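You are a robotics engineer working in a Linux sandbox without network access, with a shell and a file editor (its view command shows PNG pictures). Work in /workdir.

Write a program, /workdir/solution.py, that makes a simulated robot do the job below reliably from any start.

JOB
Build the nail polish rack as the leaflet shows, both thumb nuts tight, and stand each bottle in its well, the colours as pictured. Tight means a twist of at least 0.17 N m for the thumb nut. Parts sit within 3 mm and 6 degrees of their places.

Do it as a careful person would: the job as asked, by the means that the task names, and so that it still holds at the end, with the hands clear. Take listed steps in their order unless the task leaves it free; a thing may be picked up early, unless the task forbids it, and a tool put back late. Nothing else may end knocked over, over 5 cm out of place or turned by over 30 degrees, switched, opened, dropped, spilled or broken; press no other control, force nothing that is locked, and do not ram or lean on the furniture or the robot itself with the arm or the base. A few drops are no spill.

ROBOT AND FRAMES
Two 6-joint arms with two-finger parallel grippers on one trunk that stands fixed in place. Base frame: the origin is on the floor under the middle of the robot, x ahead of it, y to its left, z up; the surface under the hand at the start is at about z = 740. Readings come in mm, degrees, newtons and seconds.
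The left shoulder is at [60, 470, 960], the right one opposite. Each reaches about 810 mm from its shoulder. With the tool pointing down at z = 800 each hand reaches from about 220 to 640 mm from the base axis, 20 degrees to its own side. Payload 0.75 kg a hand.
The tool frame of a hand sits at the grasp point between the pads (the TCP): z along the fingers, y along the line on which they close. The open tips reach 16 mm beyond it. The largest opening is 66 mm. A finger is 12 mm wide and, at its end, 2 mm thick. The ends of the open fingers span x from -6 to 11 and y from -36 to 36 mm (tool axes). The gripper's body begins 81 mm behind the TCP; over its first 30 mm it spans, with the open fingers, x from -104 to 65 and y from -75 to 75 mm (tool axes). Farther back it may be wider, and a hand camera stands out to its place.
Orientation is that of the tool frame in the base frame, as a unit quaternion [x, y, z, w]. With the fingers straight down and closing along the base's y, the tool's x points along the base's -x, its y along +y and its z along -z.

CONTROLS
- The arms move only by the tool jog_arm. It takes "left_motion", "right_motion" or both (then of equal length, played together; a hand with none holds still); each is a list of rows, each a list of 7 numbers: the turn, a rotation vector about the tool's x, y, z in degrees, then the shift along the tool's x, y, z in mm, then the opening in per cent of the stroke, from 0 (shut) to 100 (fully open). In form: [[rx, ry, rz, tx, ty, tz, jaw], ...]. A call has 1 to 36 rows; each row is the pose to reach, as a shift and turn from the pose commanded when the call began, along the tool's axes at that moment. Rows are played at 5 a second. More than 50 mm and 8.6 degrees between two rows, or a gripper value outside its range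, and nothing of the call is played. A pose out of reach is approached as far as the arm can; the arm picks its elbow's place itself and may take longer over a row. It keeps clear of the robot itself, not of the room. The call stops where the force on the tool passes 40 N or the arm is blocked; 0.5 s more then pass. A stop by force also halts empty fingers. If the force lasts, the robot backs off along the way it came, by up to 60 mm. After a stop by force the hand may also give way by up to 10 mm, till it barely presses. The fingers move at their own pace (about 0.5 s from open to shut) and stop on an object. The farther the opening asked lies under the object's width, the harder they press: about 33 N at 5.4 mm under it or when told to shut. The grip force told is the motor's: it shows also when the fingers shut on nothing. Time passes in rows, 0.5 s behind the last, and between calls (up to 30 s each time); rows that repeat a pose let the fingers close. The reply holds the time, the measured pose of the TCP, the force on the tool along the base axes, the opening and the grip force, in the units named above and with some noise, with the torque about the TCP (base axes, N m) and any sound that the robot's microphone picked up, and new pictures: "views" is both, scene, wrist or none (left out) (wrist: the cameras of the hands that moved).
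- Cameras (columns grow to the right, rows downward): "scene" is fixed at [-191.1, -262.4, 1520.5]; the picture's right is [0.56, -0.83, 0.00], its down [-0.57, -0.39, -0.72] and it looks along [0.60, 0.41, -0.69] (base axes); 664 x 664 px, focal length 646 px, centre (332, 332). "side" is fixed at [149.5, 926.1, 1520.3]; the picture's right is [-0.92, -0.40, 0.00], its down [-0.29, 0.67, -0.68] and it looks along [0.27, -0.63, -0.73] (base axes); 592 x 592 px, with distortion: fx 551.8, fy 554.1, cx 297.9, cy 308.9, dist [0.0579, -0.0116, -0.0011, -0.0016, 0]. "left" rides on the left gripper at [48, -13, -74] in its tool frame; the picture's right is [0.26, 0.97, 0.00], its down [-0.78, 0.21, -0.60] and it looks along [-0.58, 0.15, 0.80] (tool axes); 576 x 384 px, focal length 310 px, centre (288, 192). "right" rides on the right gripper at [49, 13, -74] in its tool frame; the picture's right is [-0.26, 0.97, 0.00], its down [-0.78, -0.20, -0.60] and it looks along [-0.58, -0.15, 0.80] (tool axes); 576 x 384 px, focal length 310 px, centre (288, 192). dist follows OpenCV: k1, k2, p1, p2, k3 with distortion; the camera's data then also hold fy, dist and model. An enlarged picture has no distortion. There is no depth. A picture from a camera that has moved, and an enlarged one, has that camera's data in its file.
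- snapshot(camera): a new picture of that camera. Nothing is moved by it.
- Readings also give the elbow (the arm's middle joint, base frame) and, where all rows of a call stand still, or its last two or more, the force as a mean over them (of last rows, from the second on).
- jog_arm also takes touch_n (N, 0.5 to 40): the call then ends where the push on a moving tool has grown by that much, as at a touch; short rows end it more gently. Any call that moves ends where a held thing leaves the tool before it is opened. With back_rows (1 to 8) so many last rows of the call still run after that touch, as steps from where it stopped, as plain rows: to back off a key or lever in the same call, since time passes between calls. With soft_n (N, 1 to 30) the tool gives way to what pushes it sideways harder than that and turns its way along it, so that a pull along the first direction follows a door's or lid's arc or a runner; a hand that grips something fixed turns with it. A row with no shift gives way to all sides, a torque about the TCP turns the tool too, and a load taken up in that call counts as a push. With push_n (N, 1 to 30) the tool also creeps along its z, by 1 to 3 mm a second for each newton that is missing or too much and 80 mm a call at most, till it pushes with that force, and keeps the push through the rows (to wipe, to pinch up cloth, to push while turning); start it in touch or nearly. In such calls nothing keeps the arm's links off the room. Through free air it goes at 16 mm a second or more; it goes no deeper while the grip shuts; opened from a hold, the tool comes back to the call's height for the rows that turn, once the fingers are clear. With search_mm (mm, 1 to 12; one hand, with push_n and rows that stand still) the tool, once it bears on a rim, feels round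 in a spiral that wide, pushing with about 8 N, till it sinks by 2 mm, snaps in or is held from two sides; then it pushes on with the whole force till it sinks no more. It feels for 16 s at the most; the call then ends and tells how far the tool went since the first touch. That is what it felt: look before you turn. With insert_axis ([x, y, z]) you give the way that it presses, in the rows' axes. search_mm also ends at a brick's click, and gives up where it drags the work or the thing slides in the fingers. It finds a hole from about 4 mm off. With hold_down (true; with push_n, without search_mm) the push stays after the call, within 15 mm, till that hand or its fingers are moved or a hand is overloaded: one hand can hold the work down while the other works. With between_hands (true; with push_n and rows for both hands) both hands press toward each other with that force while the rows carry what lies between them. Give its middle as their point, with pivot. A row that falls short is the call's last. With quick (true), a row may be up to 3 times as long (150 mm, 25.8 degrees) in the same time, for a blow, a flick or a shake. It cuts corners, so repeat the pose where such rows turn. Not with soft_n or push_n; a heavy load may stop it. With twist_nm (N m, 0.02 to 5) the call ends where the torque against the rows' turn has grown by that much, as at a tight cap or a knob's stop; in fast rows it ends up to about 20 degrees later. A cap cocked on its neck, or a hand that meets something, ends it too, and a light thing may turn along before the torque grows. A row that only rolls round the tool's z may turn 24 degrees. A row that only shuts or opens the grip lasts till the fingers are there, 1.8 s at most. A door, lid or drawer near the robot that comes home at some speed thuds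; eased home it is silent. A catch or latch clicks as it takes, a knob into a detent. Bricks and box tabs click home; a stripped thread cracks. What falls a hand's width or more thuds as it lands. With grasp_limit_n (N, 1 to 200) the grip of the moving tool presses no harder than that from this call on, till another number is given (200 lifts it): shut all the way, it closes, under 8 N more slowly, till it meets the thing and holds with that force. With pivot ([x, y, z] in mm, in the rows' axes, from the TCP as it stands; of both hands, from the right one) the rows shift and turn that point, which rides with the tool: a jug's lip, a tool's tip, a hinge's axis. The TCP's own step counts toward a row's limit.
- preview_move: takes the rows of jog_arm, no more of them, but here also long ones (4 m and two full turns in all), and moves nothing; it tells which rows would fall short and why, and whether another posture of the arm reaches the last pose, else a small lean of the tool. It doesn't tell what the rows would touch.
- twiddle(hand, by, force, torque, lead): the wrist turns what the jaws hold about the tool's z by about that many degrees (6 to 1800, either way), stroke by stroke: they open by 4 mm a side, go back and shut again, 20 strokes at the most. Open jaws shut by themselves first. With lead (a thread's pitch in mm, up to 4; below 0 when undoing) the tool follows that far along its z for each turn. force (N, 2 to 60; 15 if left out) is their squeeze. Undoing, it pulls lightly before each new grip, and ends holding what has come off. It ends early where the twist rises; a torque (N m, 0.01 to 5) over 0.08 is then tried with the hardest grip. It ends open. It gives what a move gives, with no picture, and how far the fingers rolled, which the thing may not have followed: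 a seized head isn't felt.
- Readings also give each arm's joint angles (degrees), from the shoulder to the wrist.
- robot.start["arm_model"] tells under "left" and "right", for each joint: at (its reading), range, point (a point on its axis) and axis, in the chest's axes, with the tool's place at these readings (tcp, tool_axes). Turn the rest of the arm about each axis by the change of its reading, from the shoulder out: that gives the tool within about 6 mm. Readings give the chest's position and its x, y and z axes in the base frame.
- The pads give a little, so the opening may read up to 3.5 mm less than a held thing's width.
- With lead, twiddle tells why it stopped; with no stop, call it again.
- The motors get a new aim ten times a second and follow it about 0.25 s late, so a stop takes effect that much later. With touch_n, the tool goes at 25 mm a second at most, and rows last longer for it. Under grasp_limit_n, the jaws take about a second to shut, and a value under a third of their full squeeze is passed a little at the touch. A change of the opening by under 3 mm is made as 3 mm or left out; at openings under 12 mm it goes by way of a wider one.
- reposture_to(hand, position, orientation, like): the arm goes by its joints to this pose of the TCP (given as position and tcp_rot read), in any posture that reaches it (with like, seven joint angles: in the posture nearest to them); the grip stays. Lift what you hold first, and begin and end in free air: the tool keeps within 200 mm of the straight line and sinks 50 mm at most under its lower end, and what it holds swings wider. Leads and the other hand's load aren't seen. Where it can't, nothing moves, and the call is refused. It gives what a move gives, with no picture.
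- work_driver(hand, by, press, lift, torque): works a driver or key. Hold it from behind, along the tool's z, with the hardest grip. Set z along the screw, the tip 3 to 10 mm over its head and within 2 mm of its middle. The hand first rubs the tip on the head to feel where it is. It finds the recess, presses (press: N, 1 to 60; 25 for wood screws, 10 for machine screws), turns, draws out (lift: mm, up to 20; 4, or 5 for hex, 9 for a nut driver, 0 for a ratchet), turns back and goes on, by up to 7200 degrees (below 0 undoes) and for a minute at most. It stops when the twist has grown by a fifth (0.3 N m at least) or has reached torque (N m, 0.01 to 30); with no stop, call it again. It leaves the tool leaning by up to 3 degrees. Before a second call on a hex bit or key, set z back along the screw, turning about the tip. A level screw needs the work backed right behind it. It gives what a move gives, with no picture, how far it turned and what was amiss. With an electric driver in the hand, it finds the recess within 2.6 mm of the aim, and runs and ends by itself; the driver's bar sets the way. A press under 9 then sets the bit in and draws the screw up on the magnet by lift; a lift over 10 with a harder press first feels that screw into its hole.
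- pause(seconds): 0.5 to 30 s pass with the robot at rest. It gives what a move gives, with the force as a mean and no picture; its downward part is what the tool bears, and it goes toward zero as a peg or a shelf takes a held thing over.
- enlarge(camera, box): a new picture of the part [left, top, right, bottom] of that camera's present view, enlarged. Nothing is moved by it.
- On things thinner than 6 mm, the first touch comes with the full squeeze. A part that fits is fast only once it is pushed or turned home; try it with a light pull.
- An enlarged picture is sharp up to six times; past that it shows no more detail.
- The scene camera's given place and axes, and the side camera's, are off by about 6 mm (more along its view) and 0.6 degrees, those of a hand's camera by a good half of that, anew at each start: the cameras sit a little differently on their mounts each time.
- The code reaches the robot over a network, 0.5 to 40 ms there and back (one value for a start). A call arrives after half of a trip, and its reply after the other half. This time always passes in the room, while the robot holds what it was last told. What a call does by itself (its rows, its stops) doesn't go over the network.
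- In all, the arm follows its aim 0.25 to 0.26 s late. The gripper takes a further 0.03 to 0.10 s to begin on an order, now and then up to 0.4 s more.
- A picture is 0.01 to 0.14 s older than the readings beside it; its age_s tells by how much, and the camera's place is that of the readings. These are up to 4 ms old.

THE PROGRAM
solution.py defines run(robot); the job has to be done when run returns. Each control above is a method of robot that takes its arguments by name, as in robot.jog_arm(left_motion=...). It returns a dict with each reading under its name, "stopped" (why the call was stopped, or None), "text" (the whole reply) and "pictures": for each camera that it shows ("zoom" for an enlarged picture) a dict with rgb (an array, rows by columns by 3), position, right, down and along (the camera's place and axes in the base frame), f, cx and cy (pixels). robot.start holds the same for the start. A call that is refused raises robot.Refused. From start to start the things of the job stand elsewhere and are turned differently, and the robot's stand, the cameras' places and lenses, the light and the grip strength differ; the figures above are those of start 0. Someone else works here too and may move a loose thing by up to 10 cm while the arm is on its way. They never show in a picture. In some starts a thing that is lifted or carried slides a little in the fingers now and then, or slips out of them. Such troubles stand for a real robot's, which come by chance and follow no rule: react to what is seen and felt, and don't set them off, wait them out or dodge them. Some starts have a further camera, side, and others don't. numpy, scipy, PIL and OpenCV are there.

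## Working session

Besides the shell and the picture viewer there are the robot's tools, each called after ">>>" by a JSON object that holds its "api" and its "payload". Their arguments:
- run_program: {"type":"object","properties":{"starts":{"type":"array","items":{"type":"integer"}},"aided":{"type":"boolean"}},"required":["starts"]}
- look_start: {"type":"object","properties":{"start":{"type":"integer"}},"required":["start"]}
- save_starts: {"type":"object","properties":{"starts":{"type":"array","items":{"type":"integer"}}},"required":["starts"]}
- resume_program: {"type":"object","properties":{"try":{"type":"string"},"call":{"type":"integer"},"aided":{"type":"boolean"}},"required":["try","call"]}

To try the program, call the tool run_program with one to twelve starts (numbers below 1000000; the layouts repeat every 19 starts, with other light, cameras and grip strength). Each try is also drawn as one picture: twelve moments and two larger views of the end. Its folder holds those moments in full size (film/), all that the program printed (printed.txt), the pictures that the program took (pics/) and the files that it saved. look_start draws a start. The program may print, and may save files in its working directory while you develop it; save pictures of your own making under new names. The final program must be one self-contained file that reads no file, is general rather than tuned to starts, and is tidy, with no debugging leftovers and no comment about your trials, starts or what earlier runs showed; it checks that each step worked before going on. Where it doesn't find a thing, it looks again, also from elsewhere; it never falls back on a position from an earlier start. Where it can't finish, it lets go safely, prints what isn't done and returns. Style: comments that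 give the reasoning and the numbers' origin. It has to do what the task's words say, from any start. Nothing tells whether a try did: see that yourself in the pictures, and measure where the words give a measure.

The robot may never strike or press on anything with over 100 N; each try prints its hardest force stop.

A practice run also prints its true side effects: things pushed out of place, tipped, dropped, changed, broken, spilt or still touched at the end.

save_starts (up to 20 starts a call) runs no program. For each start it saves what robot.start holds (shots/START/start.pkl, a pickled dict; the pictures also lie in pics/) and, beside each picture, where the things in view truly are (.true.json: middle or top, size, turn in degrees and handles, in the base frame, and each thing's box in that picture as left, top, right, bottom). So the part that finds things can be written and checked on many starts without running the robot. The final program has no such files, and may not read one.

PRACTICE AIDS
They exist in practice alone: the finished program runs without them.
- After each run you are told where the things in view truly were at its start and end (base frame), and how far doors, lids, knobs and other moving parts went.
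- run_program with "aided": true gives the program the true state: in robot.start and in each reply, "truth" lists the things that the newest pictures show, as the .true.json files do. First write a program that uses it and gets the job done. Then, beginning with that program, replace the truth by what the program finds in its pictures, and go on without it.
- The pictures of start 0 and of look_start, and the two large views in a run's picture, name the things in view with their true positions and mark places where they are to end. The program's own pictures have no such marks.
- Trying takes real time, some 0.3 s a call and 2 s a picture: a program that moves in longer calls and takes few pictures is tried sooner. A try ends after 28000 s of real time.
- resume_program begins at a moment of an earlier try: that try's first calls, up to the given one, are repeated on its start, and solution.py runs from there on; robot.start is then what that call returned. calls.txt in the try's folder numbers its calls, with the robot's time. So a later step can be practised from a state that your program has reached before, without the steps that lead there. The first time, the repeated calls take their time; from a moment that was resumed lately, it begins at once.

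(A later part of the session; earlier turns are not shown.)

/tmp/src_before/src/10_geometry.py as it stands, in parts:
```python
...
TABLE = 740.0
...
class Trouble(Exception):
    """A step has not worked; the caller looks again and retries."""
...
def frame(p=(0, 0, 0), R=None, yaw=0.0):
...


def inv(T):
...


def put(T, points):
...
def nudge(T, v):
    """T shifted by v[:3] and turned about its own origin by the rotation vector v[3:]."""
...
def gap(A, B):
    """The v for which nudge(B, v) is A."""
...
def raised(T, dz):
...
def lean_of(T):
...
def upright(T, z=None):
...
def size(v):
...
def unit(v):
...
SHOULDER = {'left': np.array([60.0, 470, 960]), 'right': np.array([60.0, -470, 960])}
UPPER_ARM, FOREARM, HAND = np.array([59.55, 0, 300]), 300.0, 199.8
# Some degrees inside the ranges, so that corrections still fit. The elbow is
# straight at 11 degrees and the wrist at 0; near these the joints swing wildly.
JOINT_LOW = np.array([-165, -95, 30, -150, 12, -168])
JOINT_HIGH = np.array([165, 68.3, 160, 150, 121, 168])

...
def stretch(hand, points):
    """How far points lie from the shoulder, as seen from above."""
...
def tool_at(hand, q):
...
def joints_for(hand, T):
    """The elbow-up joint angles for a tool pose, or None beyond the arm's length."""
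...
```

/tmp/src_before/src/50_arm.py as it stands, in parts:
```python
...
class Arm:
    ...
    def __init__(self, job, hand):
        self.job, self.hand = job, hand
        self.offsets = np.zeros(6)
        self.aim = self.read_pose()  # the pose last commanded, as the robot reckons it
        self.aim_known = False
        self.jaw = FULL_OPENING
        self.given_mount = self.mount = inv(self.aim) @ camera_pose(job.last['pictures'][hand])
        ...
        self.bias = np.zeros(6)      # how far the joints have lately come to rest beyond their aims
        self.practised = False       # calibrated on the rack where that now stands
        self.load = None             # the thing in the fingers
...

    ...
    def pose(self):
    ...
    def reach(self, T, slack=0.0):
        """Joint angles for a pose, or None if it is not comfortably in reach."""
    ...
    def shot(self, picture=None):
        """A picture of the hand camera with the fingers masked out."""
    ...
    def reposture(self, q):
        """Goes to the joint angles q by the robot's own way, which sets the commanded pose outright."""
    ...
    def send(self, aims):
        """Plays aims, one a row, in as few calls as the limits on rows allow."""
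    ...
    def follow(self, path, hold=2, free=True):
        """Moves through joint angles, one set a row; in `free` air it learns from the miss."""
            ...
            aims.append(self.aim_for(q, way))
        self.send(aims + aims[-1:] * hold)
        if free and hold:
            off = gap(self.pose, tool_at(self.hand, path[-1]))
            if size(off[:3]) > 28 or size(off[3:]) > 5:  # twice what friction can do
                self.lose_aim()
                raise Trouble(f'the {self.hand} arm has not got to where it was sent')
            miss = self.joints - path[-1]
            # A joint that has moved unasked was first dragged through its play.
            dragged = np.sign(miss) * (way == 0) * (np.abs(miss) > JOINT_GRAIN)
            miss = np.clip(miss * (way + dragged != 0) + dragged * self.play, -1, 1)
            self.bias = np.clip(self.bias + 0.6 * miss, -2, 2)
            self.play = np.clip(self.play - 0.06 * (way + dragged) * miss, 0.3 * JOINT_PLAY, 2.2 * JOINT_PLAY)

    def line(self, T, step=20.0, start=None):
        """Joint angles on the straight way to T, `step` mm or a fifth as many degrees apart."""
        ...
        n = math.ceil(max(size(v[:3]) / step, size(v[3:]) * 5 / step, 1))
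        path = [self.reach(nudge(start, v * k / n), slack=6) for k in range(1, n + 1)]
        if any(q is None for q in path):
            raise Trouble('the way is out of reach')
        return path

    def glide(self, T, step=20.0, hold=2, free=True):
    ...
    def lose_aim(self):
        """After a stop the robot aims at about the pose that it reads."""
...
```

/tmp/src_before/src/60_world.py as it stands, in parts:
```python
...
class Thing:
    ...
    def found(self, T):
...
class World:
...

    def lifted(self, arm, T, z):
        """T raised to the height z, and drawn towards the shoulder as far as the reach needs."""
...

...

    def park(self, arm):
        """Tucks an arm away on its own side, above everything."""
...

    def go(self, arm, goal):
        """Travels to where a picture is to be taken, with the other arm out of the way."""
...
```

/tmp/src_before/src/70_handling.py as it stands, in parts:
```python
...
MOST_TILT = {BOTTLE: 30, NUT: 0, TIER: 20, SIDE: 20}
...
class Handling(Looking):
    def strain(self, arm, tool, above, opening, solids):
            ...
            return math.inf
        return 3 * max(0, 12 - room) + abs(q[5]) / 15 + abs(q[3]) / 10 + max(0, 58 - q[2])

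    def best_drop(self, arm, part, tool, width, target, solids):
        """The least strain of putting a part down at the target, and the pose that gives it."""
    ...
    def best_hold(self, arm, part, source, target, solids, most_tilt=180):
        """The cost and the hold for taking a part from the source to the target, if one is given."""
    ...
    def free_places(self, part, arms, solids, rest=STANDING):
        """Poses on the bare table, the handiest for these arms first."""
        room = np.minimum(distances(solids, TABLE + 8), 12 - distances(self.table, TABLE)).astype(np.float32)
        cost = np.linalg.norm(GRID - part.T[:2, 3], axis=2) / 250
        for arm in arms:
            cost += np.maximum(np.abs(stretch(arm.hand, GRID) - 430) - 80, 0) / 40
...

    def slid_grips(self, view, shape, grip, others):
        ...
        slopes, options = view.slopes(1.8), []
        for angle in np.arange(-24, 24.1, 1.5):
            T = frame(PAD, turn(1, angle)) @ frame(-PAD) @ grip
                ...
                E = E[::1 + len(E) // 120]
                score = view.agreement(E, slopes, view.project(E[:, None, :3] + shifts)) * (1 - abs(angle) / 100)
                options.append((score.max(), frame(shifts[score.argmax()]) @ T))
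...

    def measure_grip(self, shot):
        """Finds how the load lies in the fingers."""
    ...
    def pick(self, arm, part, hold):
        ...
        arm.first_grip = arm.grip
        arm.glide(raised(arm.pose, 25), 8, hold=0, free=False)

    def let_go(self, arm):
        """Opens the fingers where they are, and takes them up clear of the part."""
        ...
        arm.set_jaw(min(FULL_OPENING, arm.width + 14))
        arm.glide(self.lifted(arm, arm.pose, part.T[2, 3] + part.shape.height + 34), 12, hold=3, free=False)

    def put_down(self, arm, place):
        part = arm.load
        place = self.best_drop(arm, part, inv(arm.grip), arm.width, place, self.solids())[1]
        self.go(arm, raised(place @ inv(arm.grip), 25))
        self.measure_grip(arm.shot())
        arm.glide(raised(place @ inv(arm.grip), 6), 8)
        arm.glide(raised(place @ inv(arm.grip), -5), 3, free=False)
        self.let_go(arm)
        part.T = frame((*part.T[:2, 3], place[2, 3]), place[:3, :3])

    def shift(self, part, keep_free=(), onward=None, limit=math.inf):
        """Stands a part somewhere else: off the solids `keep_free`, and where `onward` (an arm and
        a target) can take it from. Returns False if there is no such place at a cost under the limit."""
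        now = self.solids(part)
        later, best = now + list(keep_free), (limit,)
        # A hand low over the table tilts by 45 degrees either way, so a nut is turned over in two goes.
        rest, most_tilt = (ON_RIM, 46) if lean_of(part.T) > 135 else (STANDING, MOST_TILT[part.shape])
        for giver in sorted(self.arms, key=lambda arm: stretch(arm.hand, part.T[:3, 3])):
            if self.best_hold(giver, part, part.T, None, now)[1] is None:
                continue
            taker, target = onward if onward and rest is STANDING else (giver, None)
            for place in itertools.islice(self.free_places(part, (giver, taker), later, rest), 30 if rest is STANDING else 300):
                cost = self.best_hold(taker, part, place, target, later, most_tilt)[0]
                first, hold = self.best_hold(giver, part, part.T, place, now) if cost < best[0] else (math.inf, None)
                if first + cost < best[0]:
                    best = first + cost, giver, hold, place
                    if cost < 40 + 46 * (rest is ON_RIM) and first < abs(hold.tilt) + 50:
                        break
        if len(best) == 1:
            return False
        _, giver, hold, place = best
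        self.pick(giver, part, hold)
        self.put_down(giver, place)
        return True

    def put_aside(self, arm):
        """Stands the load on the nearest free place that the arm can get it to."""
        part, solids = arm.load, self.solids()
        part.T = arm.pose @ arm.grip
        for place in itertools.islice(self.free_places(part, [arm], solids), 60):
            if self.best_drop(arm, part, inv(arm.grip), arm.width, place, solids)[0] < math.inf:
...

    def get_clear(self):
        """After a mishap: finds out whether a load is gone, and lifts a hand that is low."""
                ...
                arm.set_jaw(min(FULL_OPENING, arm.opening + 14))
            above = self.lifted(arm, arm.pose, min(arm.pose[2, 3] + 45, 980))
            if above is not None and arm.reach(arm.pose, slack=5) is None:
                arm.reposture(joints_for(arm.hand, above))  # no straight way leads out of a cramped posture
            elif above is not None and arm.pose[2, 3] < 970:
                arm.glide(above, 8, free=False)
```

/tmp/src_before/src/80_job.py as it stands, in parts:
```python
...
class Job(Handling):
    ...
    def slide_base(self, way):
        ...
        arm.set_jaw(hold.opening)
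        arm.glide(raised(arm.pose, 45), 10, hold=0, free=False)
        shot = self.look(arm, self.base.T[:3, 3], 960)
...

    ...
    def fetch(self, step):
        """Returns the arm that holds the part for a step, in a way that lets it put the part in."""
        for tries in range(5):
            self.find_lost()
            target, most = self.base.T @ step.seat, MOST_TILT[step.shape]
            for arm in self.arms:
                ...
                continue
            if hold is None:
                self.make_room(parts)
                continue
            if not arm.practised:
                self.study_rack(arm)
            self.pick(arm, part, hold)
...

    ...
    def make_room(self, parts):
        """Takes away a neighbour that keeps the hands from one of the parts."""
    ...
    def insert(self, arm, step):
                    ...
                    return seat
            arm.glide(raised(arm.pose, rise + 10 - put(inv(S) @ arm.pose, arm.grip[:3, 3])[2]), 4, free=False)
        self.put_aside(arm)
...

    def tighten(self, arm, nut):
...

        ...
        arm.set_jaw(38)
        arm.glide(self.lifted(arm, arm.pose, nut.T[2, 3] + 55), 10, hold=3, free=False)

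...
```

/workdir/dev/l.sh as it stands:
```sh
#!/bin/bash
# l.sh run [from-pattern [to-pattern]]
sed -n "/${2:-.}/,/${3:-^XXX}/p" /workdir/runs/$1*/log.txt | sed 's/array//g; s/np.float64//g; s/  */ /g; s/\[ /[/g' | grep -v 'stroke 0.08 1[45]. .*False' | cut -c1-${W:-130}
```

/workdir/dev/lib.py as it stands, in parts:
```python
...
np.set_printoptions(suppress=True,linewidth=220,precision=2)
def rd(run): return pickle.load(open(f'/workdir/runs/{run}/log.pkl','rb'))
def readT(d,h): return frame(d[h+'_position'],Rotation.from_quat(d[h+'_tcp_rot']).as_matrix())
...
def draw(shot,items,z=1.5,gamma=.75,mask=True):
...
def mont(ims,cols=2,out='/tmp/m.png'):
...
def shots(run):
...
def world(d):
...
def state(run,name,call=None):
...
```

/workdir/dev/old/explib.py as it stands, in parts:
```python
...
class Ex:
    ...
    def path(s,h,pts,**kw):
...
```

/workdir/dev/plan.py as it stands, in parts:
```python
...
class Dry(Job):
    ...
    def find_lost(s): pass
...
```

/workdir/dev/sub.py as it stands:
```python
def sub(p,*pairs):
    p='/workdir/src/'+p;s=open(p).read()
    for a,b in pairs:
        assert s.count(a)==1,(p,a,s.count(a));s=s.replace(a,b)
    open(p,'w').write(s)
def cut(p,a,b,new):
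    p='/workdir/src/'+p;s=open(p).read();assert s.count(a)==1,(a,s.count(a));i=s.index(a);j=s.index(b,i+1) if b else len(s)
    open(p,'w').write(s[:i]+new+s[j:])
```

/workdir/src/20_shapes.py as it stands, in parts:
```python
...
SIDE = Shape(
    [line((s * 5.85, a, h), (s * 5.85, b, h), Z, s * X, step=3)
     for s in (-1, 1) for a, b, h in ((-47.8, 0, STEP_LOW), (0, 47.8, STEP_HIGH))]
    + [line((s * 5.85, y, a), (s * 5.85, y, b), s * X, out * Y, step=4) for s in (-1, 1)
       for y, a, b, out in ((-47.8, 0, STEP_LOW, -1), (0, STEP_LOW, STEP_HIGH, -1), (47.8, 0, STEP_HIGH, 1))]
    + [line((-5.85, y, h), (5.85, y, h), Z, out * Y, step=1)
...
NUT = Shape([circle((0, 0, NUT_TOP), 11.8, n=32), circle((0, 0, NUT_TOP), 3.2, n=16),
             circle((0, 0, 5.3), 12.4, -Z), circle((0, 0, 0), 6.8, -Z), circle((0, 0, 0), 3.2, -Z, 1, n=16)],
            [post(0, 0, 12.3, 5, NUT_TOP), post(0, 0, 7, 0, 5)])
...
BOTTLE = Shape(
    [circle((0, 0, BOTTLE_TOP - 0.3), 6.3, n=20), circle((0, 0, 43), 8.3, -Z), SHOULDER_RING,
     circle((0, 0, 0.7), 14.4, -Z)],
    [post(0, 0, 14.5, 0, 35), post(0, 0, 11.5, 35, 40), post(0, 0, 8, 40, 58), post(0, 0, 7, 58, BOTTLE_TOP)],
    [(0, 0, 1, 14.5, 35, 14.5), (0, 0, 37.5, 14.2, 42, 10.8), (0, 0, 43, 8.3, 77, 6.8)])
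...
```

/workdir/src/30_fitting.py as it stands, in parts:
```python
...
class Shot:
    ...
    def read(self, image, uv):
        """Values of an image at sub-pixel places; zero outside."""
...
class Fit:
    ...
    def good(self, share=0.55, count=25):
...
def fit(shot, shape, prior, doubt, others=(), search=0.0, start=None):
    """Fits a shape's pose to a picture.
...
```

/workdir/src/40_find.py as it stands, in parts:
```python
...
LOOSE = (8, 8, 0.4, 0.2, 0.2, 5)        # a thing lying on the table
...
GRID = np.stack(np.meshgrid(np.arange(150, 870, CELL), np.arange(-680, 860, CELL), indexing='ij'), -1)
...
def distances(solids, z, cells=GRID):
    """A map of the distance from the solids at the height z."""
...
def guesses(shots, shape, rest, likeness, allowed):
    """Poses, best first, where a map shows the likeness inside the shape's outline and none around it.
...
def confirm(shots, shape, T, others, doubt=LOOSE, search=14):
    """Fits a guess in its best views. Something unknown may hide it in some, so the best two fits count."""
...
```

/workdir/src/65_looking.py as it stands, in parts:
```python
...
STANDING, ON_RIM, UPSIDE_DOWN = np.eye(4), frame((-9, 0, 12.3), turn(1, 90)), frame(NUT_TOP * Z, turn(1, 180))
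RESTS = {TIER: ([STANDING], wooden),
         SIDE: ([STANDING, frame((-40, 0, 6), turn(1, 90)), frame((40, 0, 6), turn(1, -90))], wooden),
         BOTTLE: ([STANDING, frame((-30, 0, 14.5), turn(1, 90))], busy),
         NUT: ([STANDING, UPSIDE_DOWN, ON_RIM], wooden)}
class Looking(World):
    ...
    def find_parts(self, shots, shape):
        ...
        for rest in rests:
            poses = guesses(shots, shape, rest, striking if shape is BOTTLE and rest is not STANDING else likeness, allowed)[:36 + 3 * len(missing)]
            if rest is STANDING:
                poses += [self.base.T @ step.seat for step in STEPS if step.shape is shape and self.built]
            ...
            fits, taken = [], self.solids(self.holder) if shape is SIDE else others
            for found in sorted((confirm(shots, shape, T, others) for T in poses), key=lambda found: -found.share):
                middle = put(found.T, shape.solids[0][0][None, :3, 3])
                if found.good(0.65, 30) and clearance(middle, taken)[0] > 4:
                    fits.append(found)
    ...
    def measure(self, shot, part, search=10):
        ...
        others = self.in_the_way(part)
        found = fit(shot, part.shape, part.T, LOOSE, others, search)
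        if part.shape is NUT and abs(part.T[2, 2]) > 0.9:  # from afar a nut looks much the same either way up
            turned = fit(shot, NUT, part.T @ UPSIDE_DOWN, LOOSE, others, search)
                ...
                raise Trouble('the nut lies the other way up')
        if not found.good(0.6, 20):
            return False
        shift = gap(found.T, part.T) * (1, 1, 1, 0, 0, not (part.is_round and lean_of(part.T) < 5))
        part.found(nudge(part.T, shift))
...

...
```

```bash
cd /workdir; cat > /tmp/e.py <<'E'
exec(open('/workdir/dev/sub.py').read())
sub('65_looking.py',("""            poses = guesses(shots, shape, rest, striking if shape is BOTTLE and rest is not STANDING else likeness, allowed)[:36 + 3 * len(missing)]
""","""            rolls = shape is BOTTLE and rest is not STANDING
            poses = guesses(shots, shape, rest, striking if rolls else likeness, allowed)[:36 + 3 * len(missing)]
"""),("""sorted((confirm(shots, shape, T, others) for T in poses), key=lambda found: -found.share):
""","""sorted((confirm(shots, shape, T, others, search=0 if rolls else 14) for T in poses),
                                key=lambda found: -found.share):
"""),("if found.good(0.65, 30) and clearance","if (found.good(0.62, 50) if rolls else found.good(0.65, 30)) and clearance"),
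("""        found = fit(shot, part.shape, part.T, LOOSE, others, search)
        if part.shape is NUT""","""        found = max((fit(shot, part.shape, part.T, LOOSE, others, reach) for reach in (search, 0)),
                    key=lambda found: found.share)
        if part.shape is NUT"""),
("        if not found.good(0.6, 20):\n            return False\n        shift","        if not found.good(0.6 if lean_of(part.T) < 45 else 0.5, 20):\n            return False\n        shift"))
E
python3 /tmp/e.py
cat > /tmp/t7.py <<'E'
exec(open('/workdir/dev/lib.py').read())
j=state('035_start82','r_1');print(j.call0)
for c in range(72,80):
    n,a,d,_=j.log[c]
    if 'left_position' in d:
        j.at(c);print(c,n,j.left.pose[:3,3],j.left.joints,joints_for('left',j.left.pose),d['stopped'])
j.at(78)
try: j.park(j.left)
except Trouble as e: import traceback;traceback.print_exc()
print('----')
j=state('035_start75','r_0');print(j.call0)
for c in range(64,72):
    n,a,d,_=j.log[c]
    if 'left_position' in d:
        j.at(c);print(c,n,j.left.pose[:3,3],j.left.joints,len(a.get('left_motion',[])),d['stopped'],d['left_contact_force'],d['text'][:300] if c in(68,69) else '')
E
python3 /tmp/t7.py
```

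```text
78
72 jog_arm [447.08 554.73 872.14] [   2.98   11.66  121.56  -49.61   43.5  -123.94] [   2.98   11.66  121.56  -49.61   43.5  -123.94] None
73 jog_arm [398.07 583.23 842.11] [  -1.57    8.96  136.68  -71.81   33.19 -149.78] [  -1.57    8.96  136.68  -71.81   33.19 -149.78] None
74 jog_arm [397.08 582.67 822.01] [  -1.28   12.91  137.2   -78.22   32.5  -141.87] [  -1.28   12.91  137.2   -78.22   32.5  -141.87] None
75 jog_arm [396.59 581.84 821.08] [  -1.27   12.94  137.24  -77.92   32.28 -142.15] [  -1.27   12.94  137.24  -77.92   32.28 -142.15] None
76 pause [396.2  581.76 820.77] [  -1.26   12.97  137.27  -77.83   32.3  -142.18] [  -1.26   12.97  137.27  -77.83   32.3  -142.18] None
77 jog_arm [394.64 581.47 897.56] [  -1.3    -0.96  134.05  -55.14   39.31 -169.7 ] [  -1.3    -0.96  134.05  -55.14   39.31 -169.7 ] None
----
60
66 jog_arm [315.94 348.01 836.08] [  6.45  -0.87 158.19 109.51  29.4   54.92] 30 None [1.4, 0.0, 1.8] 
68 jog_arm [315.72 348.12 835.68] [  6.46  -0.79 158.24 109.74  29.41  54.84] 6 None [1.1, 0.2, 2.9] time: 170.9
left_position: [310.5, 348.9, 832.4]
left_tcp_rot: [0.909, -0.228, 0.281, 0.207]
left_contact_force: [1.1, 0.2, 2.9]
left_ft_torque: [0.14, 0.02, 0.04]
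left_opening: 40.0
left_gripper_force: 0.0
left_joint angles: [6.9, -0.9, 0.0, 158.6, 108.4, 28.4, 55.8]
left_elbow: [113.7, 463.0, 1260
69 jog_arm [322.64 341.18 825.48] [  8.59   3.35 157.07 117.54  29.83  48.36] 17 None [0.6, 0.7, 2.0] time: 174.8
left_position: [317.0, 341.6, 822.3]
left_tcp_rot: [0.909, -0.227, 0.281, 0.207]
left_contact_force: [0.6, 0.7, 2.0]
left_mean force: [1.44, 0.03, 2.05]
left_ft_torque: [0.14, 0.07, 0.01]
left_opening: 40.0
left_gripper_force: 0.0
left_joint angles: [9.0, 3.2, 0.0, 157.4, 116.2, 28.8, 49
70 jog_arm [317.28 339.39 868.44] [  8.76  -9.8  155.88  89.65  26.74  79.47] 8 None [0.0, -0.6, -3.5] Traceback (most recent call last):
  File "/tmp/t7.py", line 8, in <module>
    try: j.park(j.left)
         ~~~~~~^^^^^^^^
  File "/workdir/src/60_world.py", line 229, in park
    self.travel(arm, goal, hold=0)
    ~~~~~~~~~~~^^^^^^^^^^^^^^^^^^^
  File "/workdir/src/60_world.py", line 218, in travel
    path += arm.line(a, 25) + [across[0]]
            ~~~~~~~~^^^^^^^
  File "/workdir/src/50_arm.py", line 181, in line
    raise Trouble('the way is out of reach')
Trouble: the way is out of reach
```

```bash
cd /workdir; cat > /tmp/t7.py <<'E'
exec(open('/workdir/dev/lib.py').read())
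L=rd('035_start75');print(L[69][2]['text'][-700:]);print({k:v for k,v in L[69][2].items() if not k.startswith(('left_','right_','text','truth'))})
import collections
cnt=collections.Counter();Q=[]
for run in sorted(os.listdir('runs')):
    if run<'027' or not os.path.exists(f'runs/{run}/log.pkl'): continue
    for c,(n,a,d,_) in enumerate(rd(run)):
        if n!='jog_arm': continue
        h='left' if 'left_motion' in a else 'right';q=np.delete(d[h+'_joint angles'],2);Q.append(q)
        for l in d['text'].splitlines():
            if not l.startswith(('left_','right_','time','chest','heard','stopped')):
                k=re.sub(r'[-\d.]+','#',l)[:170];cnt[k]+=1
                if cnt[k]<=3 and 'short' in k or 'reach' in k and cnt[k]<6: print(run,c,h,q,l[:200])
for k,v in cnt.most_common(20): print(v,k)
Q=np.array(Q);print(np.percentile(Q,[0,.5,2,50,98,99.5,100],axis=0))
E
python3 /tmp/t7.py
```

```text
ce: [1.44, 0.03, 2.05]
left_ft_torque: [0.14, 0.07, 0.01]
left_opening: 40.0
left_gripper_force: 0.0
left_joint angles: [9.0, 3.2, 0.0, 157.4, 116.2, 28.8, 49.3]
left_elbow: [134.9, 457.9, 1256.0]
right_position: [328.8, -538.5, 1031.5]
right_tcp_rot: [0.145, 0.989, 0.019, 0.016]
right_contact_force: [0.5, 0.4, -0.3]
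right_mean force: [0.53, -0.05, 0.05]
right_ft_torque: [-0.04, 0.01, 0.08]
right_opening: 66.0
right_gripper_force: 0.0
right_joint angles: [-16.0, -16.1, 0.0, 112.6, 2.4, 82.0, 0.4]
right_elbow: [35.0, -463.0, 1264.9]
left joints allow a turn about the tool's z of: [220.0, -120.0]
chest position: [-0.1, 0.1, 960.1]
chest axes: [[1.0, 0.0, 0.0], [0.0, 1.0, 0.0], [0.0, 0.0, 1.0]]
{'stopped': None, 'time': 174.8, "left joints allow a turn about the tool's z of": [220.0, -120.0], 'chest position': [-0.1, 0.1, 960.1], 'chest axes': [[1.0, 0.0, 0.0], [0.0, 1.0, 0.0], [0.0, 0.0, 1.0]], 'pics': {}}
031_start67 330 left [ 47.8  16.1 137.3   1.7  26.3 -40.2] left hand out of reach, approached as far as the arm can: row 3 (row 3: the arm would meet the robot's body; short by 4.0 mm and 0.0 degrees)
031_start69 238 left [66.7 35.2 98.9  0.4 43.9  4.9] left hand out of reach, approached as far as the arm can: row 3 (row 3: the arm would meet the robot's body; short by 5.0 mm and 0.0 degrees)
032_start69 93 left [ 21.7  27.5 104.7  58.2   6.1 -65.3] left hand out of reach, approached as far as the arm can: row 11 (row 11: the arm can't take that pose from this posture; short by 6.0 mm and 4.0 degrees)
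032_start69 102 left [ 27.6  51.9  16.6   2.1 120.    2.4] left hand out of reach, approached as far as the arm can: row 1 (row 1: joint 5 at its end (1 is at the shoulder); short by 20.0 mm and 1.0 degrees)
032_start69 104 left [ 27.6  53.4  13.5   2.1 121.1   1.8] left hand out of reach, approached as far as the arm can: row 1 (row 1: joint 5 at its end (1 is at the shoulder); short by 13.0 mm and 7.0 degrees)
032_start69 106 left [ 27.3  52.6  15.5   1.9 120.4   1.5] left hand out of reach, approached as far as the arm can: row 1 (row 1: joint 5 at its end (1 is at the shoulder); short by 35.0 mm and 2.0 degrees)
032_start69 108 left [ 26.6  51.9  17.    1.9 120.2   1.5] left hand out of reach, approached as far as the arm can: row 1 (row 1: joint 5 at its end (1 is at the shoulder); short by 35.0 mm and 2.0 degrees)
032_start69 110 left [ 26.   49.4  18.7   2.  120.2   1.5] left hand out of reach, approached as far as the arm can: row 1 (row 1: joint 5 at its end (1 is at the shoulder); short by 32.0 mm and 2.0 degrees)
033_start89 240 left [ 70.7  53.9  61.4  -1.2  66.5 -22.1] left hand out of reach, approached as far as the arm can: row 3 (row 3: the arm would meet the robot's body; short by 5.0 mm and 0.0 degrees)
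035_start75 66 left [  6.9  -1.  158.5 108.2  28.4  55.9] left hand out of reach, approached as far as the arm can: row 27 (row 27: the arm would meet the robot's body; short by 18.0 mm and 0.0 degrees)
035_start75 68 left [  6.9  -0.9 158.6 108.4  28.4  55.8] left hand out of reach, approached as far as the arm can: row 1 (row 1: the arm would meet the robot's body; short by 6.0 mm and 0.0 degrees)
6627 left joints allow a turn about the tool's z of: [#, #]
3575 right joints allow a turn about the tool's z of: [#, #]
34 stops so far: #, the hardest at # N
11 left hand out of reach, approached as far as the arm can: row # (row #: joint # at its end (# is at the shoulder); short by # mm and # degrees)
5 left hand out of reach, approached as far as the arm can: row # (row #: the arm would meet the robot's body; short by # mm and # degrees)
1 left hand out of reach, approached as far as the arm can: row # (row #: the arm can't take that pose from this posture; short by # mm and # degrees)
[[ -64.3  -42.2   13.5 -121.     5.7 -168.9]
 [ -24.6  -15.4   33.3  -48.5   16.4 -150.6]
 [ -15.   -14.8   39.5  -18.8   26.2 -150.2]
 [  49.    34.6   76.    -0.1   65.     2.2]
 [  70.7   59.   133.9   23.6  115.4  150. ]
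 [  76.1   62.7  145.5   43.4  116.8  158.4]
 [ 102.2   67.8  158.6  116.2  122.1  172.1]]
```

```bash
cd /workdir; for r in 031_start62 031_start64 032_start62 033_start78 033_start92 031_start71 031_start75; do echo "## $r"; grep -B2 -E " s: |thud|find_lost" runs/$r/log.txt | grep -vE "grip|^--|misfit|entered|home|stroke" | cut -c1-140 | head -34; done
```

```text
## 031_start62
701 s: the rack is not where it was
[370c 704s] find_lost ['base']
726 s: the rack is not where it was
[377c 730s] find_lost ['base']
772 s: the rack is not where it was
[400c 776s] find_lost ['base']
798 s: the rack is not where it was
[407c 802s] find_lost ['base']
824 s: the rack is not where it was
[414c 828s] find_lost ['base']
850 s: the rack is not where it was
## 031_start64
[45c 78s] ==== place_base 
[45c 78s] pick left thumb nut 0 [296.4  35. ]
113 s: the thumb nut is not where it was
[49c 115s] find_lost ['thumb nut']
[178c 344s] ==== 3 tier
[178c 344s] pick left tier 0 [465. 332.]
355 s: the left arm was stopped: stopped in row 6 (left hand): the held thing left the tool; the commanded pose is now the measured one
[187c 358s] find_lost ['tier']
[308c 551s] ==== 5 thumb nut
[308c 551s] pick left thumb nut 0 [439.5 517.8]
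568 s: the left arm was stopped: stopped in row 6 (left hand): the held thing left the tool; the commanded pose is now the measured one
[320c 571s] find_lost ['thumb nut']
[323c 575s] pick left thumb nut 0 [414.3 463.5]
579 s: the thumb nut is not where it was
[326c 582s] find_lost ['thumb nut']
[328c 585s] pick left thumb nut 0 [413.4 462.7]
590 s: the thumb nut is not where it was
[331c 592s] find_lost ['thumb nut']
[333c 596s] pick left thumb nut 0 [413.3 462.6]
600 s: the thumb nut is not where it was
[336c 602s] find_lost ['thumb nut']
[338c 606s] pick left thumb nut 0 [413.3 462.8]
611 s: the thumb nut is not where it was
[341c 613s] find_lost ['thumb nut']
[343c 617s] pick left thumb nut 0 [413.4 462.7]
621 s: the thumb nut is not where it was
## 032_start62
chest position: [0.1, 0.1, 960.1]
chest axes: [[1.0, 0.0, 0.0], [0.0, 1.0, 0.0], [0.0, 0.0, 1.0]]
heard: thud
[59c 111s] DROPPED white bottle [ 314.7 -100.4] ([323.0, -99.0, 779.0], 134.0, 0)
[59c 111s] find_lost ['white bottle']
chest position: [0.1, 0.1, 960.1]
chest axes: [[1.0, 0.0, 0.0], [0.0, 1.0, 0.0], [0.0, 0.0, 1.0]]
heard: thud
[79c 138s] DROPPED thumb nut [256.6 156.8] ([259.0, 158.0, 746.0], 177.0, 0)
[79c 138s] find_lost ['thumb nut']
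chest position: [0.1, 0.1, 960.1]
chest axes: [[1.0, 0.0, 0.0], [0.0, 1.0, 0.0], [0.0, 0.0, 1.0]]
heard: thud
[108c 178s] DROPPED orange bottle [250.8 -53.5] ([256.0, -54.0, 779.0], 62.0, 0)
[108c 178s] find_lost ['orange bottle']
chest position: [0.1, 0.1, 960.1]
chest axes: [[1.0, 0.0, 0.0], [0.0, 1.0, 0.0], [0.0, 0.0, 1.0]]
heard: thud
[128c 202s] DROPPED tier [414.1 528.3] ([411.0, 527.0, 749.0], 26.0, 0)
[128c 202s] find_lost ['tier']
chest position: [0.1, 0.1, 960.1]
chest axes: [[1.0, 0.0, 0.0], [0.0, 1.0, 0.0], [0.0, 0.0, 1.0]]
heard: thud
[146c 222s] DROPPED side [491.5 341.8] ([494.0, 341.0, 804.0], -90.0, 0)
[146c 222s] find_lost ['side']
## 033_start78
[45c 76s] ==== place_base 
[45c 76s] slide_base [460.9 119.3] 99 -> [420. 140.] 99
108 s: the rack is not where it was
[49c 110s] find_lost ['base']
[215c 444s] pick left thumb nut 0 [334.   76.2]
457 s: the left arm was stopped: stopped in row 1 (left hand): the held thing left the tool; the commanded pose is now the measured one
[225c 460s] find_lost ['thumb nut']
[228c 466s] pick left thumb nut 0 [330.7  79.5]
478 s: the left arm was stopped: stopped in row 4 (left hand): the held thing left the tool; the commanded pose is now the measured one
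[236c 481s] find_lost ['thumb nut']
[239c 487s] pick left thumb nut 0 [329.6  81. ]
501 s: the left arm was stopped: stopped in row 8 (left hand): the held thing left the tool; the commanded pose is now the measured one
[249c 504s] find_lost ['thumb nut']
[252c 509s] pick right thumb nut 20 [369.9  48.8]
523 s: the nut lies the other way up
[586c 1283s] pick left pink bottle 0 [274.1  -3.2]
1303 s: the left arm was stopped: stopped in row 5 (left hand): the held thing left the tool; the commanded pose is now the measured one
[596c 1306s] find_lost ['pink bottle']
1416 s: not to be seen: pink bottle
[647c 1416s] find_lost ['pink bottle']
1540 s: not to be seen: pink bottle
[697c 1540s] find_lost ['pink bottle']
1668 s: not to be seen: pink bottle
[747c 1668s] find_lost ['pink bottle']
1788 s: not to be seen: pink bottle
[797c 1788s] find_lost ['pink bottle']
1914 s: not to be seen: pink bottle
## 033_start92
[45c 78s] lost ['holder', 'side', 'side'] [-1.8  0.  -0.5  4.   1.8  0.4] [-0.5 -0.2  0.1  1.7 -0.5 -2.4]
[45c 78s] ==== place_base 
[45c 78s] find_lost ['holder', 'side', 'side']
[80c 165s] pick right green bottle 0 [318.9 -32. ]
[87c 186s] put_down right [ 367.5 -175. ]
189 s: the right arm was stopped: stopped in row 7 (right hand): the held thing left the tool; the commanded pose is now the measured one
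[90c 192s] find_lost ['green bottle']
## 031_start71
911 s: the way is out of reach
971 s: the orange bottle is not in its place
[504c 974s] find_lost ['orange bottle']
1065 s: not to be seen: orange bottle
[554c 1065s] find_lost ['orange bottle']
1166 s: not to be seen: orange bottle
[604c 1166s] find_lost ['orange bottle']
1271 s: not to be seen: orange bottle
[654c 1271s] find_lost ['orange bottle']
1372 s: not to be seen: orange bottle
## 031_start75
[126c 254s] pick left side 0 [555.8 240.6]
267 s: the rack is not where it was
[135c 271s] find_lost ['base']
[175c 342s] ==== 2 tier
[175c 342s] pick left tier 0 [493.5 457.4]
349 s: the tier is not where it was
[178c 351s] find_lost ['tier']
[443c 852s] ==== 8 black bottle
852 s: the black bottle is out of reach
853 s: the black bottle is out of reach
853 s: the black bottle is out of reach
853 s: the black bottle is out of reach
853 s: the black bottle is out of reach
853 s: the black bottle is out of reach
```

```bash
cd /workdir; W=170 dev/l.sh 035_start62 '95c 251' '110c'; cat > /tmp/t8.py <<'E'
exec(open('/workdir/dev/lib.py').read())
L=rd('035_start62')
for c in range(99,111):
    n,a,d,_=L[c]
    t=[(x['centre'],x['yaw'],x['tilt']) for x in d.get('truth',[]) if 'side' in x['name'] and x['centre'][1]>600]
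    print(c,n,d.get('left_position'),d.get('left_opening'),d.get('left_contact_force'),t,[l for l in d['text'].splitlines() if l.startswith('heard')])
S=shots('035_start62');ims=[]
for c in sorted(S):
    if 95<c<111:
        j,arm,s=world(S[c]);ims.append(draw(s,[(SIDE,arm.pose@arm.grip if arm.load else j.parts[0].T,[])],z=1.2));print(c)
mont(ims,2)
E
python3 /tmp/t8.py
```

```text
[95c 251s] found [396.7 753.3 745.9] 90 ([403.0, 752.0, 746.0], -110.0, 90)
[95c 251s] pick left side 50 [437.2 711.1]
[101c 269s] put_down left [437.5 705. ]
 grip 0.31 39 [1.6 -1.8 3. 0.3 -0.5 -0.6]
[109c 286s] found [439.8 706.2 798.5] 0 ([447.0, 721.0, 746.0], 101.0, 90)
[110c 286s] RIGHTED side [439.8 706.2] ([447.0, 721.0, 746.0], 101.0, 90)
99 jog_arm [369.8, 754.5, 756.9] 66.0 [0.4, 1.6, 1.7] [([403.0, 752.0, 746.0], -110.0, 90)] []
100 jog_arm [369.8, 754.3, 756.8] 47.0 [0.2, 0.4, 3.3] [([403.0, 752.0, 746.0], -129.0, 90)] []
101 jog_arm [370.4, 754.6, 779.2] 47.0 [2.3, 4.8, -4.2] [([403.0, 753.0, 768.0], 166.0, 90)] []
102 jog_arm [415.6, 690.2, 833.2] 47.0 [4.4, 0.7, -3.0] [([443.0, 698.0, 821.0], 88.0, 42)] []
103 snapshot None None None [([443.0, 698.0, 821.0], 88.0, 42)] []
104 jog_arm [415.5, 689.9, 817.5] 47.0 [0.9, -1.0, 1.3] [([443.0, 697.0, 805.0], 88.0, 42)] []
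105 jog_arm [416.1, 691.3, 806.9] 47.0 [1.3, 0.1, 0.3] [([444.0, 699.0, 795.0], 87.0, 42)] []
106 jog_arm [416.2, 691.2, 807.0] 47.0 [-0.8, 0.4, -1.4] [([444.0, 699.0, 795.0], 87.0, 42)] []
107 jog_arm [416.3, 691.2, 807.1] 61.0 [-0.4, 0.4, -0.6] [([447.0, 721.0, 746.0], 101.0, 90)] []
108 jog_arm [416.9, 691.6, 883.8] 61.0 [-0.6, 0.6, -2.7] [([447.0, 721.0, 746.0], 101.0, 90)] []
109 snapshot None None None [([447.0, 721.0, 746.0], 101.0, 90)] []
110 snapshot None None None [([447.0, 721.0, 746.0], 101.0, 90)] []
97
103
```

View /tmp/m.png

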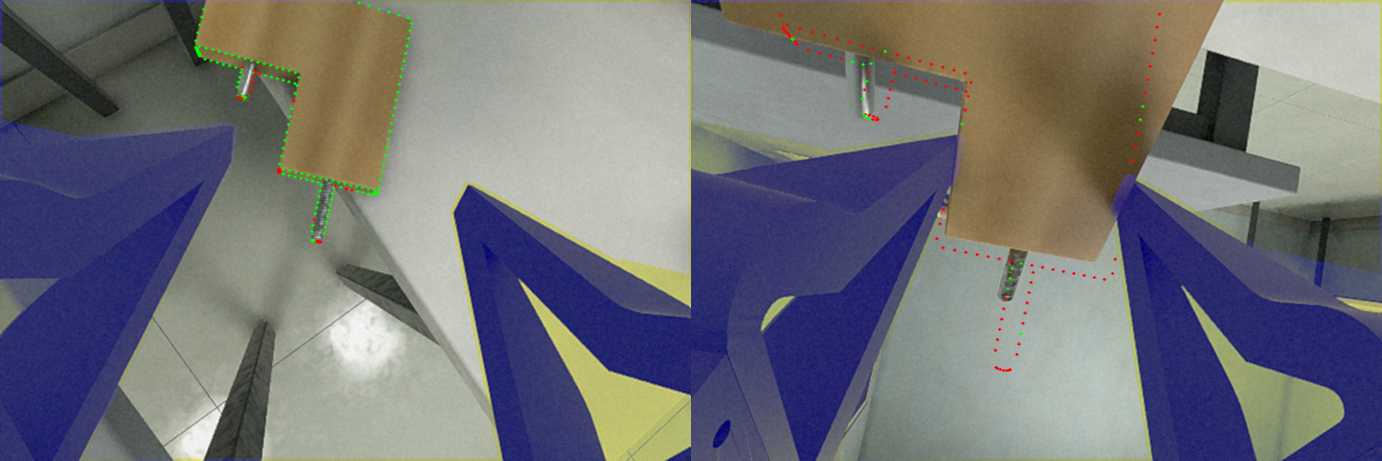

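```bash
cd /workdir; cat > /tmp/e.py <<'E'
exec(open('/workdir/dev/sub.py').read())
sub('10_geometry.py',("JOINT_HIGH = np.array([165, 68.3, 160, 150, 121, 168])","JOINT_HIGH = np.array([165, 68.3, 150, 150, 121, 168])"),
("""# Some degrees inside the ranges, so that corrections still fit. The elbow is
# straight at 11 degrees and the wrist at 0; near these the joints swing wildly.""",
"""# Some degrees inside the ranges, so that corrections still fit. The elbow is straight at 11 degrees and
# the wrist at 0; near these the joints swing wildly. Bent past 150, the elbow brings the hand to the arm's foot."""))
sub('50_arm.py',("""        self.practised = False ""","""        self.snags = []              # joint angles that the arm has failed to get to
        self.practised = False """),
("""        self.send(aims + aims[-1:] * hold)
        if free and hold:
            off = gap(self.pose, tool_at(self.hand, path[-1]))
            if size(off[:3]) > 28 or size(off[3:]) > 5:  # twice what friction can do
                self.lose_aim()
                raise Trouble(f'the {self.hand} arm has not got to where it was sent')
""","""        try:
            self.send(aims + aims[-1:] * hold)
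            off = gap(self.pose, tool_at(self.hand, path[-1]))
            if free and hold and (size(off[:3]) > 28 or size(off[3:]) > 5):  # twice what friction can do
                self.lose_aim()
                raise Trouble(f'the {self.hand} arm has not got to where it was sent')
        except Trouble:
            self.snags += [] if self.has_lost_load else [path[-1]]
            raise
        if free and hold:
"""),
("""        path = [self.reach(nudge(start, v * k / n), slack=6) for k in range(1, n + 1)]
        if any(q is None for q in path):
            raise Trouble('the way is out of reach')
        return path
""","""        path = [joints_for(self.hand, start)] + [self.reach(nudge(start, v * k / n), 6) for k in range(1, n + 1)]
        if any(q is None for q in path) or np.abs(np.diff(path, axis=0)).max() > 180:  # over a joint's end
            raise Trouble('the way is out of reach')
        return path[1:]
"""))
cut('60_world.py','    def lifted(self','    def park','''    def climb(self, arm, q, z, step=25):
        """Joint angles from q up to the height z, and whether they keep the hand's attitude. The way is straight
        and leans towards the shoulder as far as the reach needs; failing that, the shoulder alone swings up."""
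        start = tool_at(arm.hand, q)
        inward = unit(np.r_[SHOULDER[arm.hand][:2] - start[:2, 3], 0])
        for shift in (0, 10, 20, 35, 50, 70, 100, -20, -50):
            top = frame(np.r_[start[:2, 3], max(z, start[2, 3])] + shift * inward, start[:3, :3])
            if arm.reach(top, slack=3) is not None:
                with contextlib.suppress(Trouble):
                    return [q] + arm.line(top, step, start), True
        path = [q]
        while tool_at(arm.hand, path[-1])[2, 3] < z and path[-1][1] > -45:
            path.append(path[-1] - (0, step / 10, 0, 0, 0, 0))
        return path, False

    def rise(self, arm, z, step=10, hold=3):
        """Takes a hand up from what it may still touch."""
        path = self.climb(arm, arm.joints, z, step)[0]
        arm.follow(path[1:] or path, hold, free=False)

    def travel(self, arm, goal, hold=2):
        """Goes up, across and down to the goal, no higher than it takes to pass over everything."""
        first, last, solids, best = arm.joints, arm.reach(goal, slack=6), self.solids(), (-math.inf,)
        if last is None:
            raise Trouble('the way is out of reach')
        opening = arm.opening if arm.load else max(arm.opening, arm.jaw)
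        for z in np.arange(max(arm.pose[2, 3], goal[2, 3]), 1120, 25):
            (up, straight_up), (back, straight_down) = self.climb(arm, first, z), self.climb(arm, last, z)
            qa, qb = up[-1], back[-1]
            poses = [tool_at(arm.hand, q) for q in np.linspace(qa, qb, 5)]
            length = sum(size(gap(A, B)[:3]) for A, B in itertools.pairwise(poses))
            speed = 30 if arm.load else 42  # mm a row
            rows = math.ceil(max(length / speed, size(gap(poses[0], poses[-1])[3:]) / 8, np.abs(qb - qa).max() / 9, 1))
            across = list(np.linspace(qa, qb, rows + 1))
            unplanned = across + up[2:] * (not straight_up) + back[2:] * (not straight_down)
            room = min(self.room(arm, q, opening, solids, arm.grip) for q in unplanned)
            if room > best[0] + (2 if straight_up and straight_down else 10):
                best = room, up, across, back[::-1]
            # The joints lag unevenly, which bends a fast move by up to some 15 mm.
            if best[0] > (22 if rows > 2 else 8):
                break
        if best[0] < 4:
            raise Trouble('there is no free way')
        _, up, across, descent = best
        # A row is spent at each corner, so that it isn't cut.
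        path = up[1:] + across[:1] if size(up[0] - up[-1]) > 0.2 else []
        path += across[1:] + (descent if size(descent[0] - descent[-1]) > 0.2 else [])
        arm.follow(path, hold)

''')
sub('70_handling.py',
("        return 3 * max(0, 12 - room) + abs(q[5]) / 15 + abs(q[3]) / 10 + max(0, 58 - q[2])",
"""        snagged = sum(min(np.abs(q - snag).max(), np.abs(high - snag).max()) < 20 for snag in arm.snags)
        return 3 * max(0, 12 - room) + abs(q[5]) / 15 + abs(q[3]) / 10 + max(0, 58 - q[2]) + 40 * snagged"""),
("        arm.glide(self.lifted(arm, arm.pose, part.T[2, 3] + part.shape.height + 34), 12, hold=3, free=False)",
 "        self.rise(arm, part.T[2, 3] + part.shape.height + 34, 12)"),
("        arm.glide(raised(arm.pose, 25), 8, hold=0, free=False)","        self.rise(arm, arm.pose[2, 3] + 25, 8, hold=0)"),
("""        room = np.minimum(distances(solids, TABLE + 8), 12 - distances(self.table, TABLE)).astype(np.float32)
        cost = np.linalg.norm(GRID - part.T[:2, 3], axis=2) / 250
""","""        inland = -distances(self.table, TABLE)
        room = np.minimum(distances(solids, TABLE + 8), inland + 12).astype(np.float32)
        # What topples near the table's edge rolls off it.
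        cost = np.linalg.norm(GRID - part.T[:2, 3], axis=2) / 250 + np.maximum(130 - inland, 0) / 80
"""),
("for angle in np.arange(-24, 24.1, 1.5):","for angle in np.arange(-60, 60.1, 1.5):"),("(1 - abs(angle) / 100)","(1 - min(abs(angle), 25) / 100)"),
("""            above = self.lifted(arm, arm.pose, min(arm.pose[2, 3] + 45, 980))
            if above is not None and arm.reach(arm.pose, slack=5) is None:
                arm.reposture(joints_for(arm.hand, above))  # no straight way leads out of a cramped posture
            elif above is not None and arm.pose[2, 3] < 970:
                arm.glide(above, 8, free=False)
""","""            if arm.pose[2, 3] < 970:
                self.rise(arm, min(arm.pose[2, 3] + 45, 980), 8)
"""))
cut('70_handling.py','    def put_down(self','    def get_clear','''    def put_down(self, arm, place):
        part = arm.load
        for _ in range(3):
            cost, place = self.best_drop(arm, part, inv(arm.grip), arm.width, place, self.solids())
            if cost == math.inf:
                raise Trouble(f'the {part.name} has turned in the fingers')
            grip = arm.grip
            self.go(arm, raised(place @ inv(grip), 25))
            self.measure_grip(arm.shot())
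            if size(gap(arm.grip, grip)[3:]) < 6:
                break
        arm.glide(raised(place @ inv(arm.grip), 6), 8)
        arm.glide(raised(place @ inv(arm.grip), -5), 3, free=False)
        self.let_go(arm)
        part.T = frame((*part.T[:2, 3], place[2, 3]), place[:3, :3])

    def shift(self, part, keep_free=(), onward=None, limit=math.inf, rest=STANDING):
        """Puts a part somewhere else: off the solids `keep_free`, and where `onward` (an arm and a target) can
        take it from, or where it can be stood up. Returns False if no such place costs less than the limit."""
        now = self.solids(part)
        later, best = now + list(keep_free), (limit,)
        for giver in sorted(self.arms, key=lambda arm: stretch(arm.hand, part.T[:3, 3])):
            if self.best_hold(giver, part, part.T, None, now)[1] is None:
                continue
            taker, target = onward or (giver, None)
            places = self.free_places(part, (giver, taker), later, rest)
            for place in itertools.islice(places, 30 if rest is STANDING else 300):
                if rest is STANDING:
                    cost = self.best_hold(taker, part, place, target, later, MOST_TILT[part.shape])[0]
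                else:  # 45 degrees of tilt can't be helped here
                    cost = self.best_hold(taker, part, place, upright(place, TABLE), later)[0] - 45
                first, hold = self.best_hold(giver, part, part.T, place, now) if cost < best[0] else (math.inf, None)
                if first + cost < best[0]:
                    best = first + cost, giver, hold, place
                    if cost < 40 and first < abs(hold.tilt) + 50:
                        break
        if len(best) == 1:
            return False
        _, giver, hold, place = best
        self.pick(giver, part, hold)
        self.put_down(giver, place)
        return True

    def stand_up(self, part):
        """Stands a fallen part up, or lays it where that can be done next. A hand low over
        the table tilts by little over 45 degrees either way, so turning a nut over takes two goes."""
        return any(self.shift(part, rest=rest) for rest in RESTS[part.shape][0] if rest is not UPSIDE_DOWN)

    def put_aside(self, arm):
        """Puts the load on the nearest free place that the arm can get it to, upright if it can."""
        part, solids = arm.load, self.solids()
        part.T = arm.pose @ arm.grip
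        for rest in RESTS[part.shape][0]:
            for place in itertools.islice(self.free_places(part, [arm], solids, rest), 100):
                if self.best_drop(arm, part, inv(arm.grip), arm.width, place, solids)[0] < math.inf:
                    return self.put_down(arm, place)
        raise Trouble(f'there is no place for the {part.name}')

''')
sub('80_job.py',("""            if hold is None:
                self.make_room(parts)
                continue
""","""            if hold is None:
                if not any(self.stand_up(part) for part in parts if lean_of(part.T) > 5):
                    self.make_room(parts)
                continue
"""),("for tries in range(5):\n            self.find_lost()\n            target","for tries in range(7):\n            self.find_lost()\n            target"),
("        arm.glide(self.lifted(arm, arm.pose, nut.T[2, 3] + 55), 10, hold=3, free=False)","        self.rise(arm, nut.T[2, 3] + 55)"),
("        arm.glide(raised(arm.pose, 45), 10, hold=0, free=False)","        self.rise(arm, arm.pose[2, 3] + 45, hold=0)"),
("            arm.glide(raised(arm.pose, rise + 10 - put(inv(S) @ arm.pose, arm.grip[:3, 3])[2]), 4, free=False)",
 "            self.rise(arm, arm.pose[2, 3] + rise + 10 - put(inv(S) @ arm.pose, arm.grip[:3, 3])[2], 4, hold=2)"))
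E
python3 /tmp/e.py; grep -n "lifted\|reposture" src/*.py dev/*.py; cat dev/plan.py
```

```text
src/50_arm.py:110:    def reposture(self, q):
src/50_arm.py:113:        self.job.call('reposture_to', hand=self.hand, position=aim[:3, 3].tolist(),
src/50_arm.py:121:            self.reposture(self.joints)
dev/e2.py:11:    part.T=arm.pose@arm.grip;part.lost=True;arm.load=arm.grip=None;arm.set_jaw(66);w.call('pause',seconds=2);arm.glide(w.lifted(arm,arm.pose,960),25)
dev/e3.py:17:    part.T=arm.pose@arm.grip;part.lost=True;arm.load=arm.grip=None;arm.set_jaw(66);w.call('pause',seconds=1);arm.glide(w.lifted(arm,arm.pose,900),25)
dev/fric.py:9:            if n=='reposture_to' and a['hand']==hand: aim=frame(a['position'],Rotation.from_quat(a['orientation']).as_matrix())
dev/kf.py:11:            if n=='reposture_to' and a['hand']==h: aim=frame(a['position'],Rotation.from_quat(a['orientation']).as_matrix())
# kinematic dry run of the planners on the true layouts
exec(open('/workdir/dev/lib.py').read());sys.path.insert(0,'/workdir/dev');from lay import truth
import time
EDGE={4:222,12:222};LEAF={3:(735,128,-3),4:(707,122,-10),7:(718,-40,1.5),8:(756,124,4),12:(623,58,1.5),14:(741,60,-10)}
class Dry(Job):
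    def __init__(s,L,rng=None):
        st=pickle.load(open('/workdir/shots/0/start.pkl','rb'));Job.__init__(s,type('R',(),{'start':st}));s.log=[];tr=truth(L)
        for t in tr:
            n={'rack base':'base','stepped rack side':'side','rack tier':'tier'}.get(t['name'],t['name'].replace('nail polish','bottle'))
            next(x for x in s.things if x.name==n and x.lost).found(frame((*t['centre'][:2],t['foot_top_z'][0]),yaw=t['yaw']))
        sd=s.parts[:2];s.holder.found(frame((*((sd[0].T+sd[1].T)/2)[:2,3],740),sd[0].T[:3,:3]))
        pts=np.vstack([put(t.T,outline_balls(t.shape)[:,:3]) for t in s.things if not t.lost])
        s.table=moved(frame((EDGE.get(L,min(262,pts[:,0].min()-5)),50,740)),[block(0,900,-650,720,-1e3,1e3)])
        x,y,a=LEAF.get(L,(pts[abs(pts[:,1]-50)<230,0].max()+35,50,0));s.leaflet.found(frame((x,y,740),yaw=a))
        for a in s.arms: a.practised=True
        s.B0=s.base.T
    def pick(s,arm,part,hold): arm.load,arm.grip,arm.width=part,inv(hold.tool),hold.width;s.log.append(f'{arm.hand[0].upper()}{part.name[:3]}{hold.tilt or ""}')
    def put_down(s,arm,place): arm.load.T=s.best_drop(arm,arm.load,inv(arm.grip),arm.width,place,s.solids())[1];arm.load=arm.grip=None;s.log[-1]+=f'>({place[0,3]:.0f},{place[1,3]:.0f})'
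    def slide_base(s,goal):
        arm,hold,g=s.best_pinch(goal);g=g[-1];s.log.append(f'SLIDE{arm.hand[0]}{hold.tilt}({g[0,3]:.0f},{g[1,3]:.0f},{wrap(yaw_of(g)-yaw_of(s.base.T)):.0f};{apart(g,s.base.T):.0f})');s.move_rack(g)
    def do(s,step):
        arm=s.fetch(step);p=arm.load;p.seat=step.seat;p.T=s.base.T@p.seat;arm.load=arm.grip=None
    def find_lost(s): pass
if __name__=='__main__':
  for L in map(int,sys.argv[1:]):
    t=time.time();j=Dry(L)
    try:
        j.place_base()
        for st in STEPS: j.do(st)
    except Trouble as e: j.log.append('FAIL '+str(e))
    print(L,f'{time.time()-t:.0f}s',round(stretch('left',put(j.base.T,KEY_POINTS)).max()),round(effort(j.base.T),1),len(j.log),*j.log,flush=True)
```

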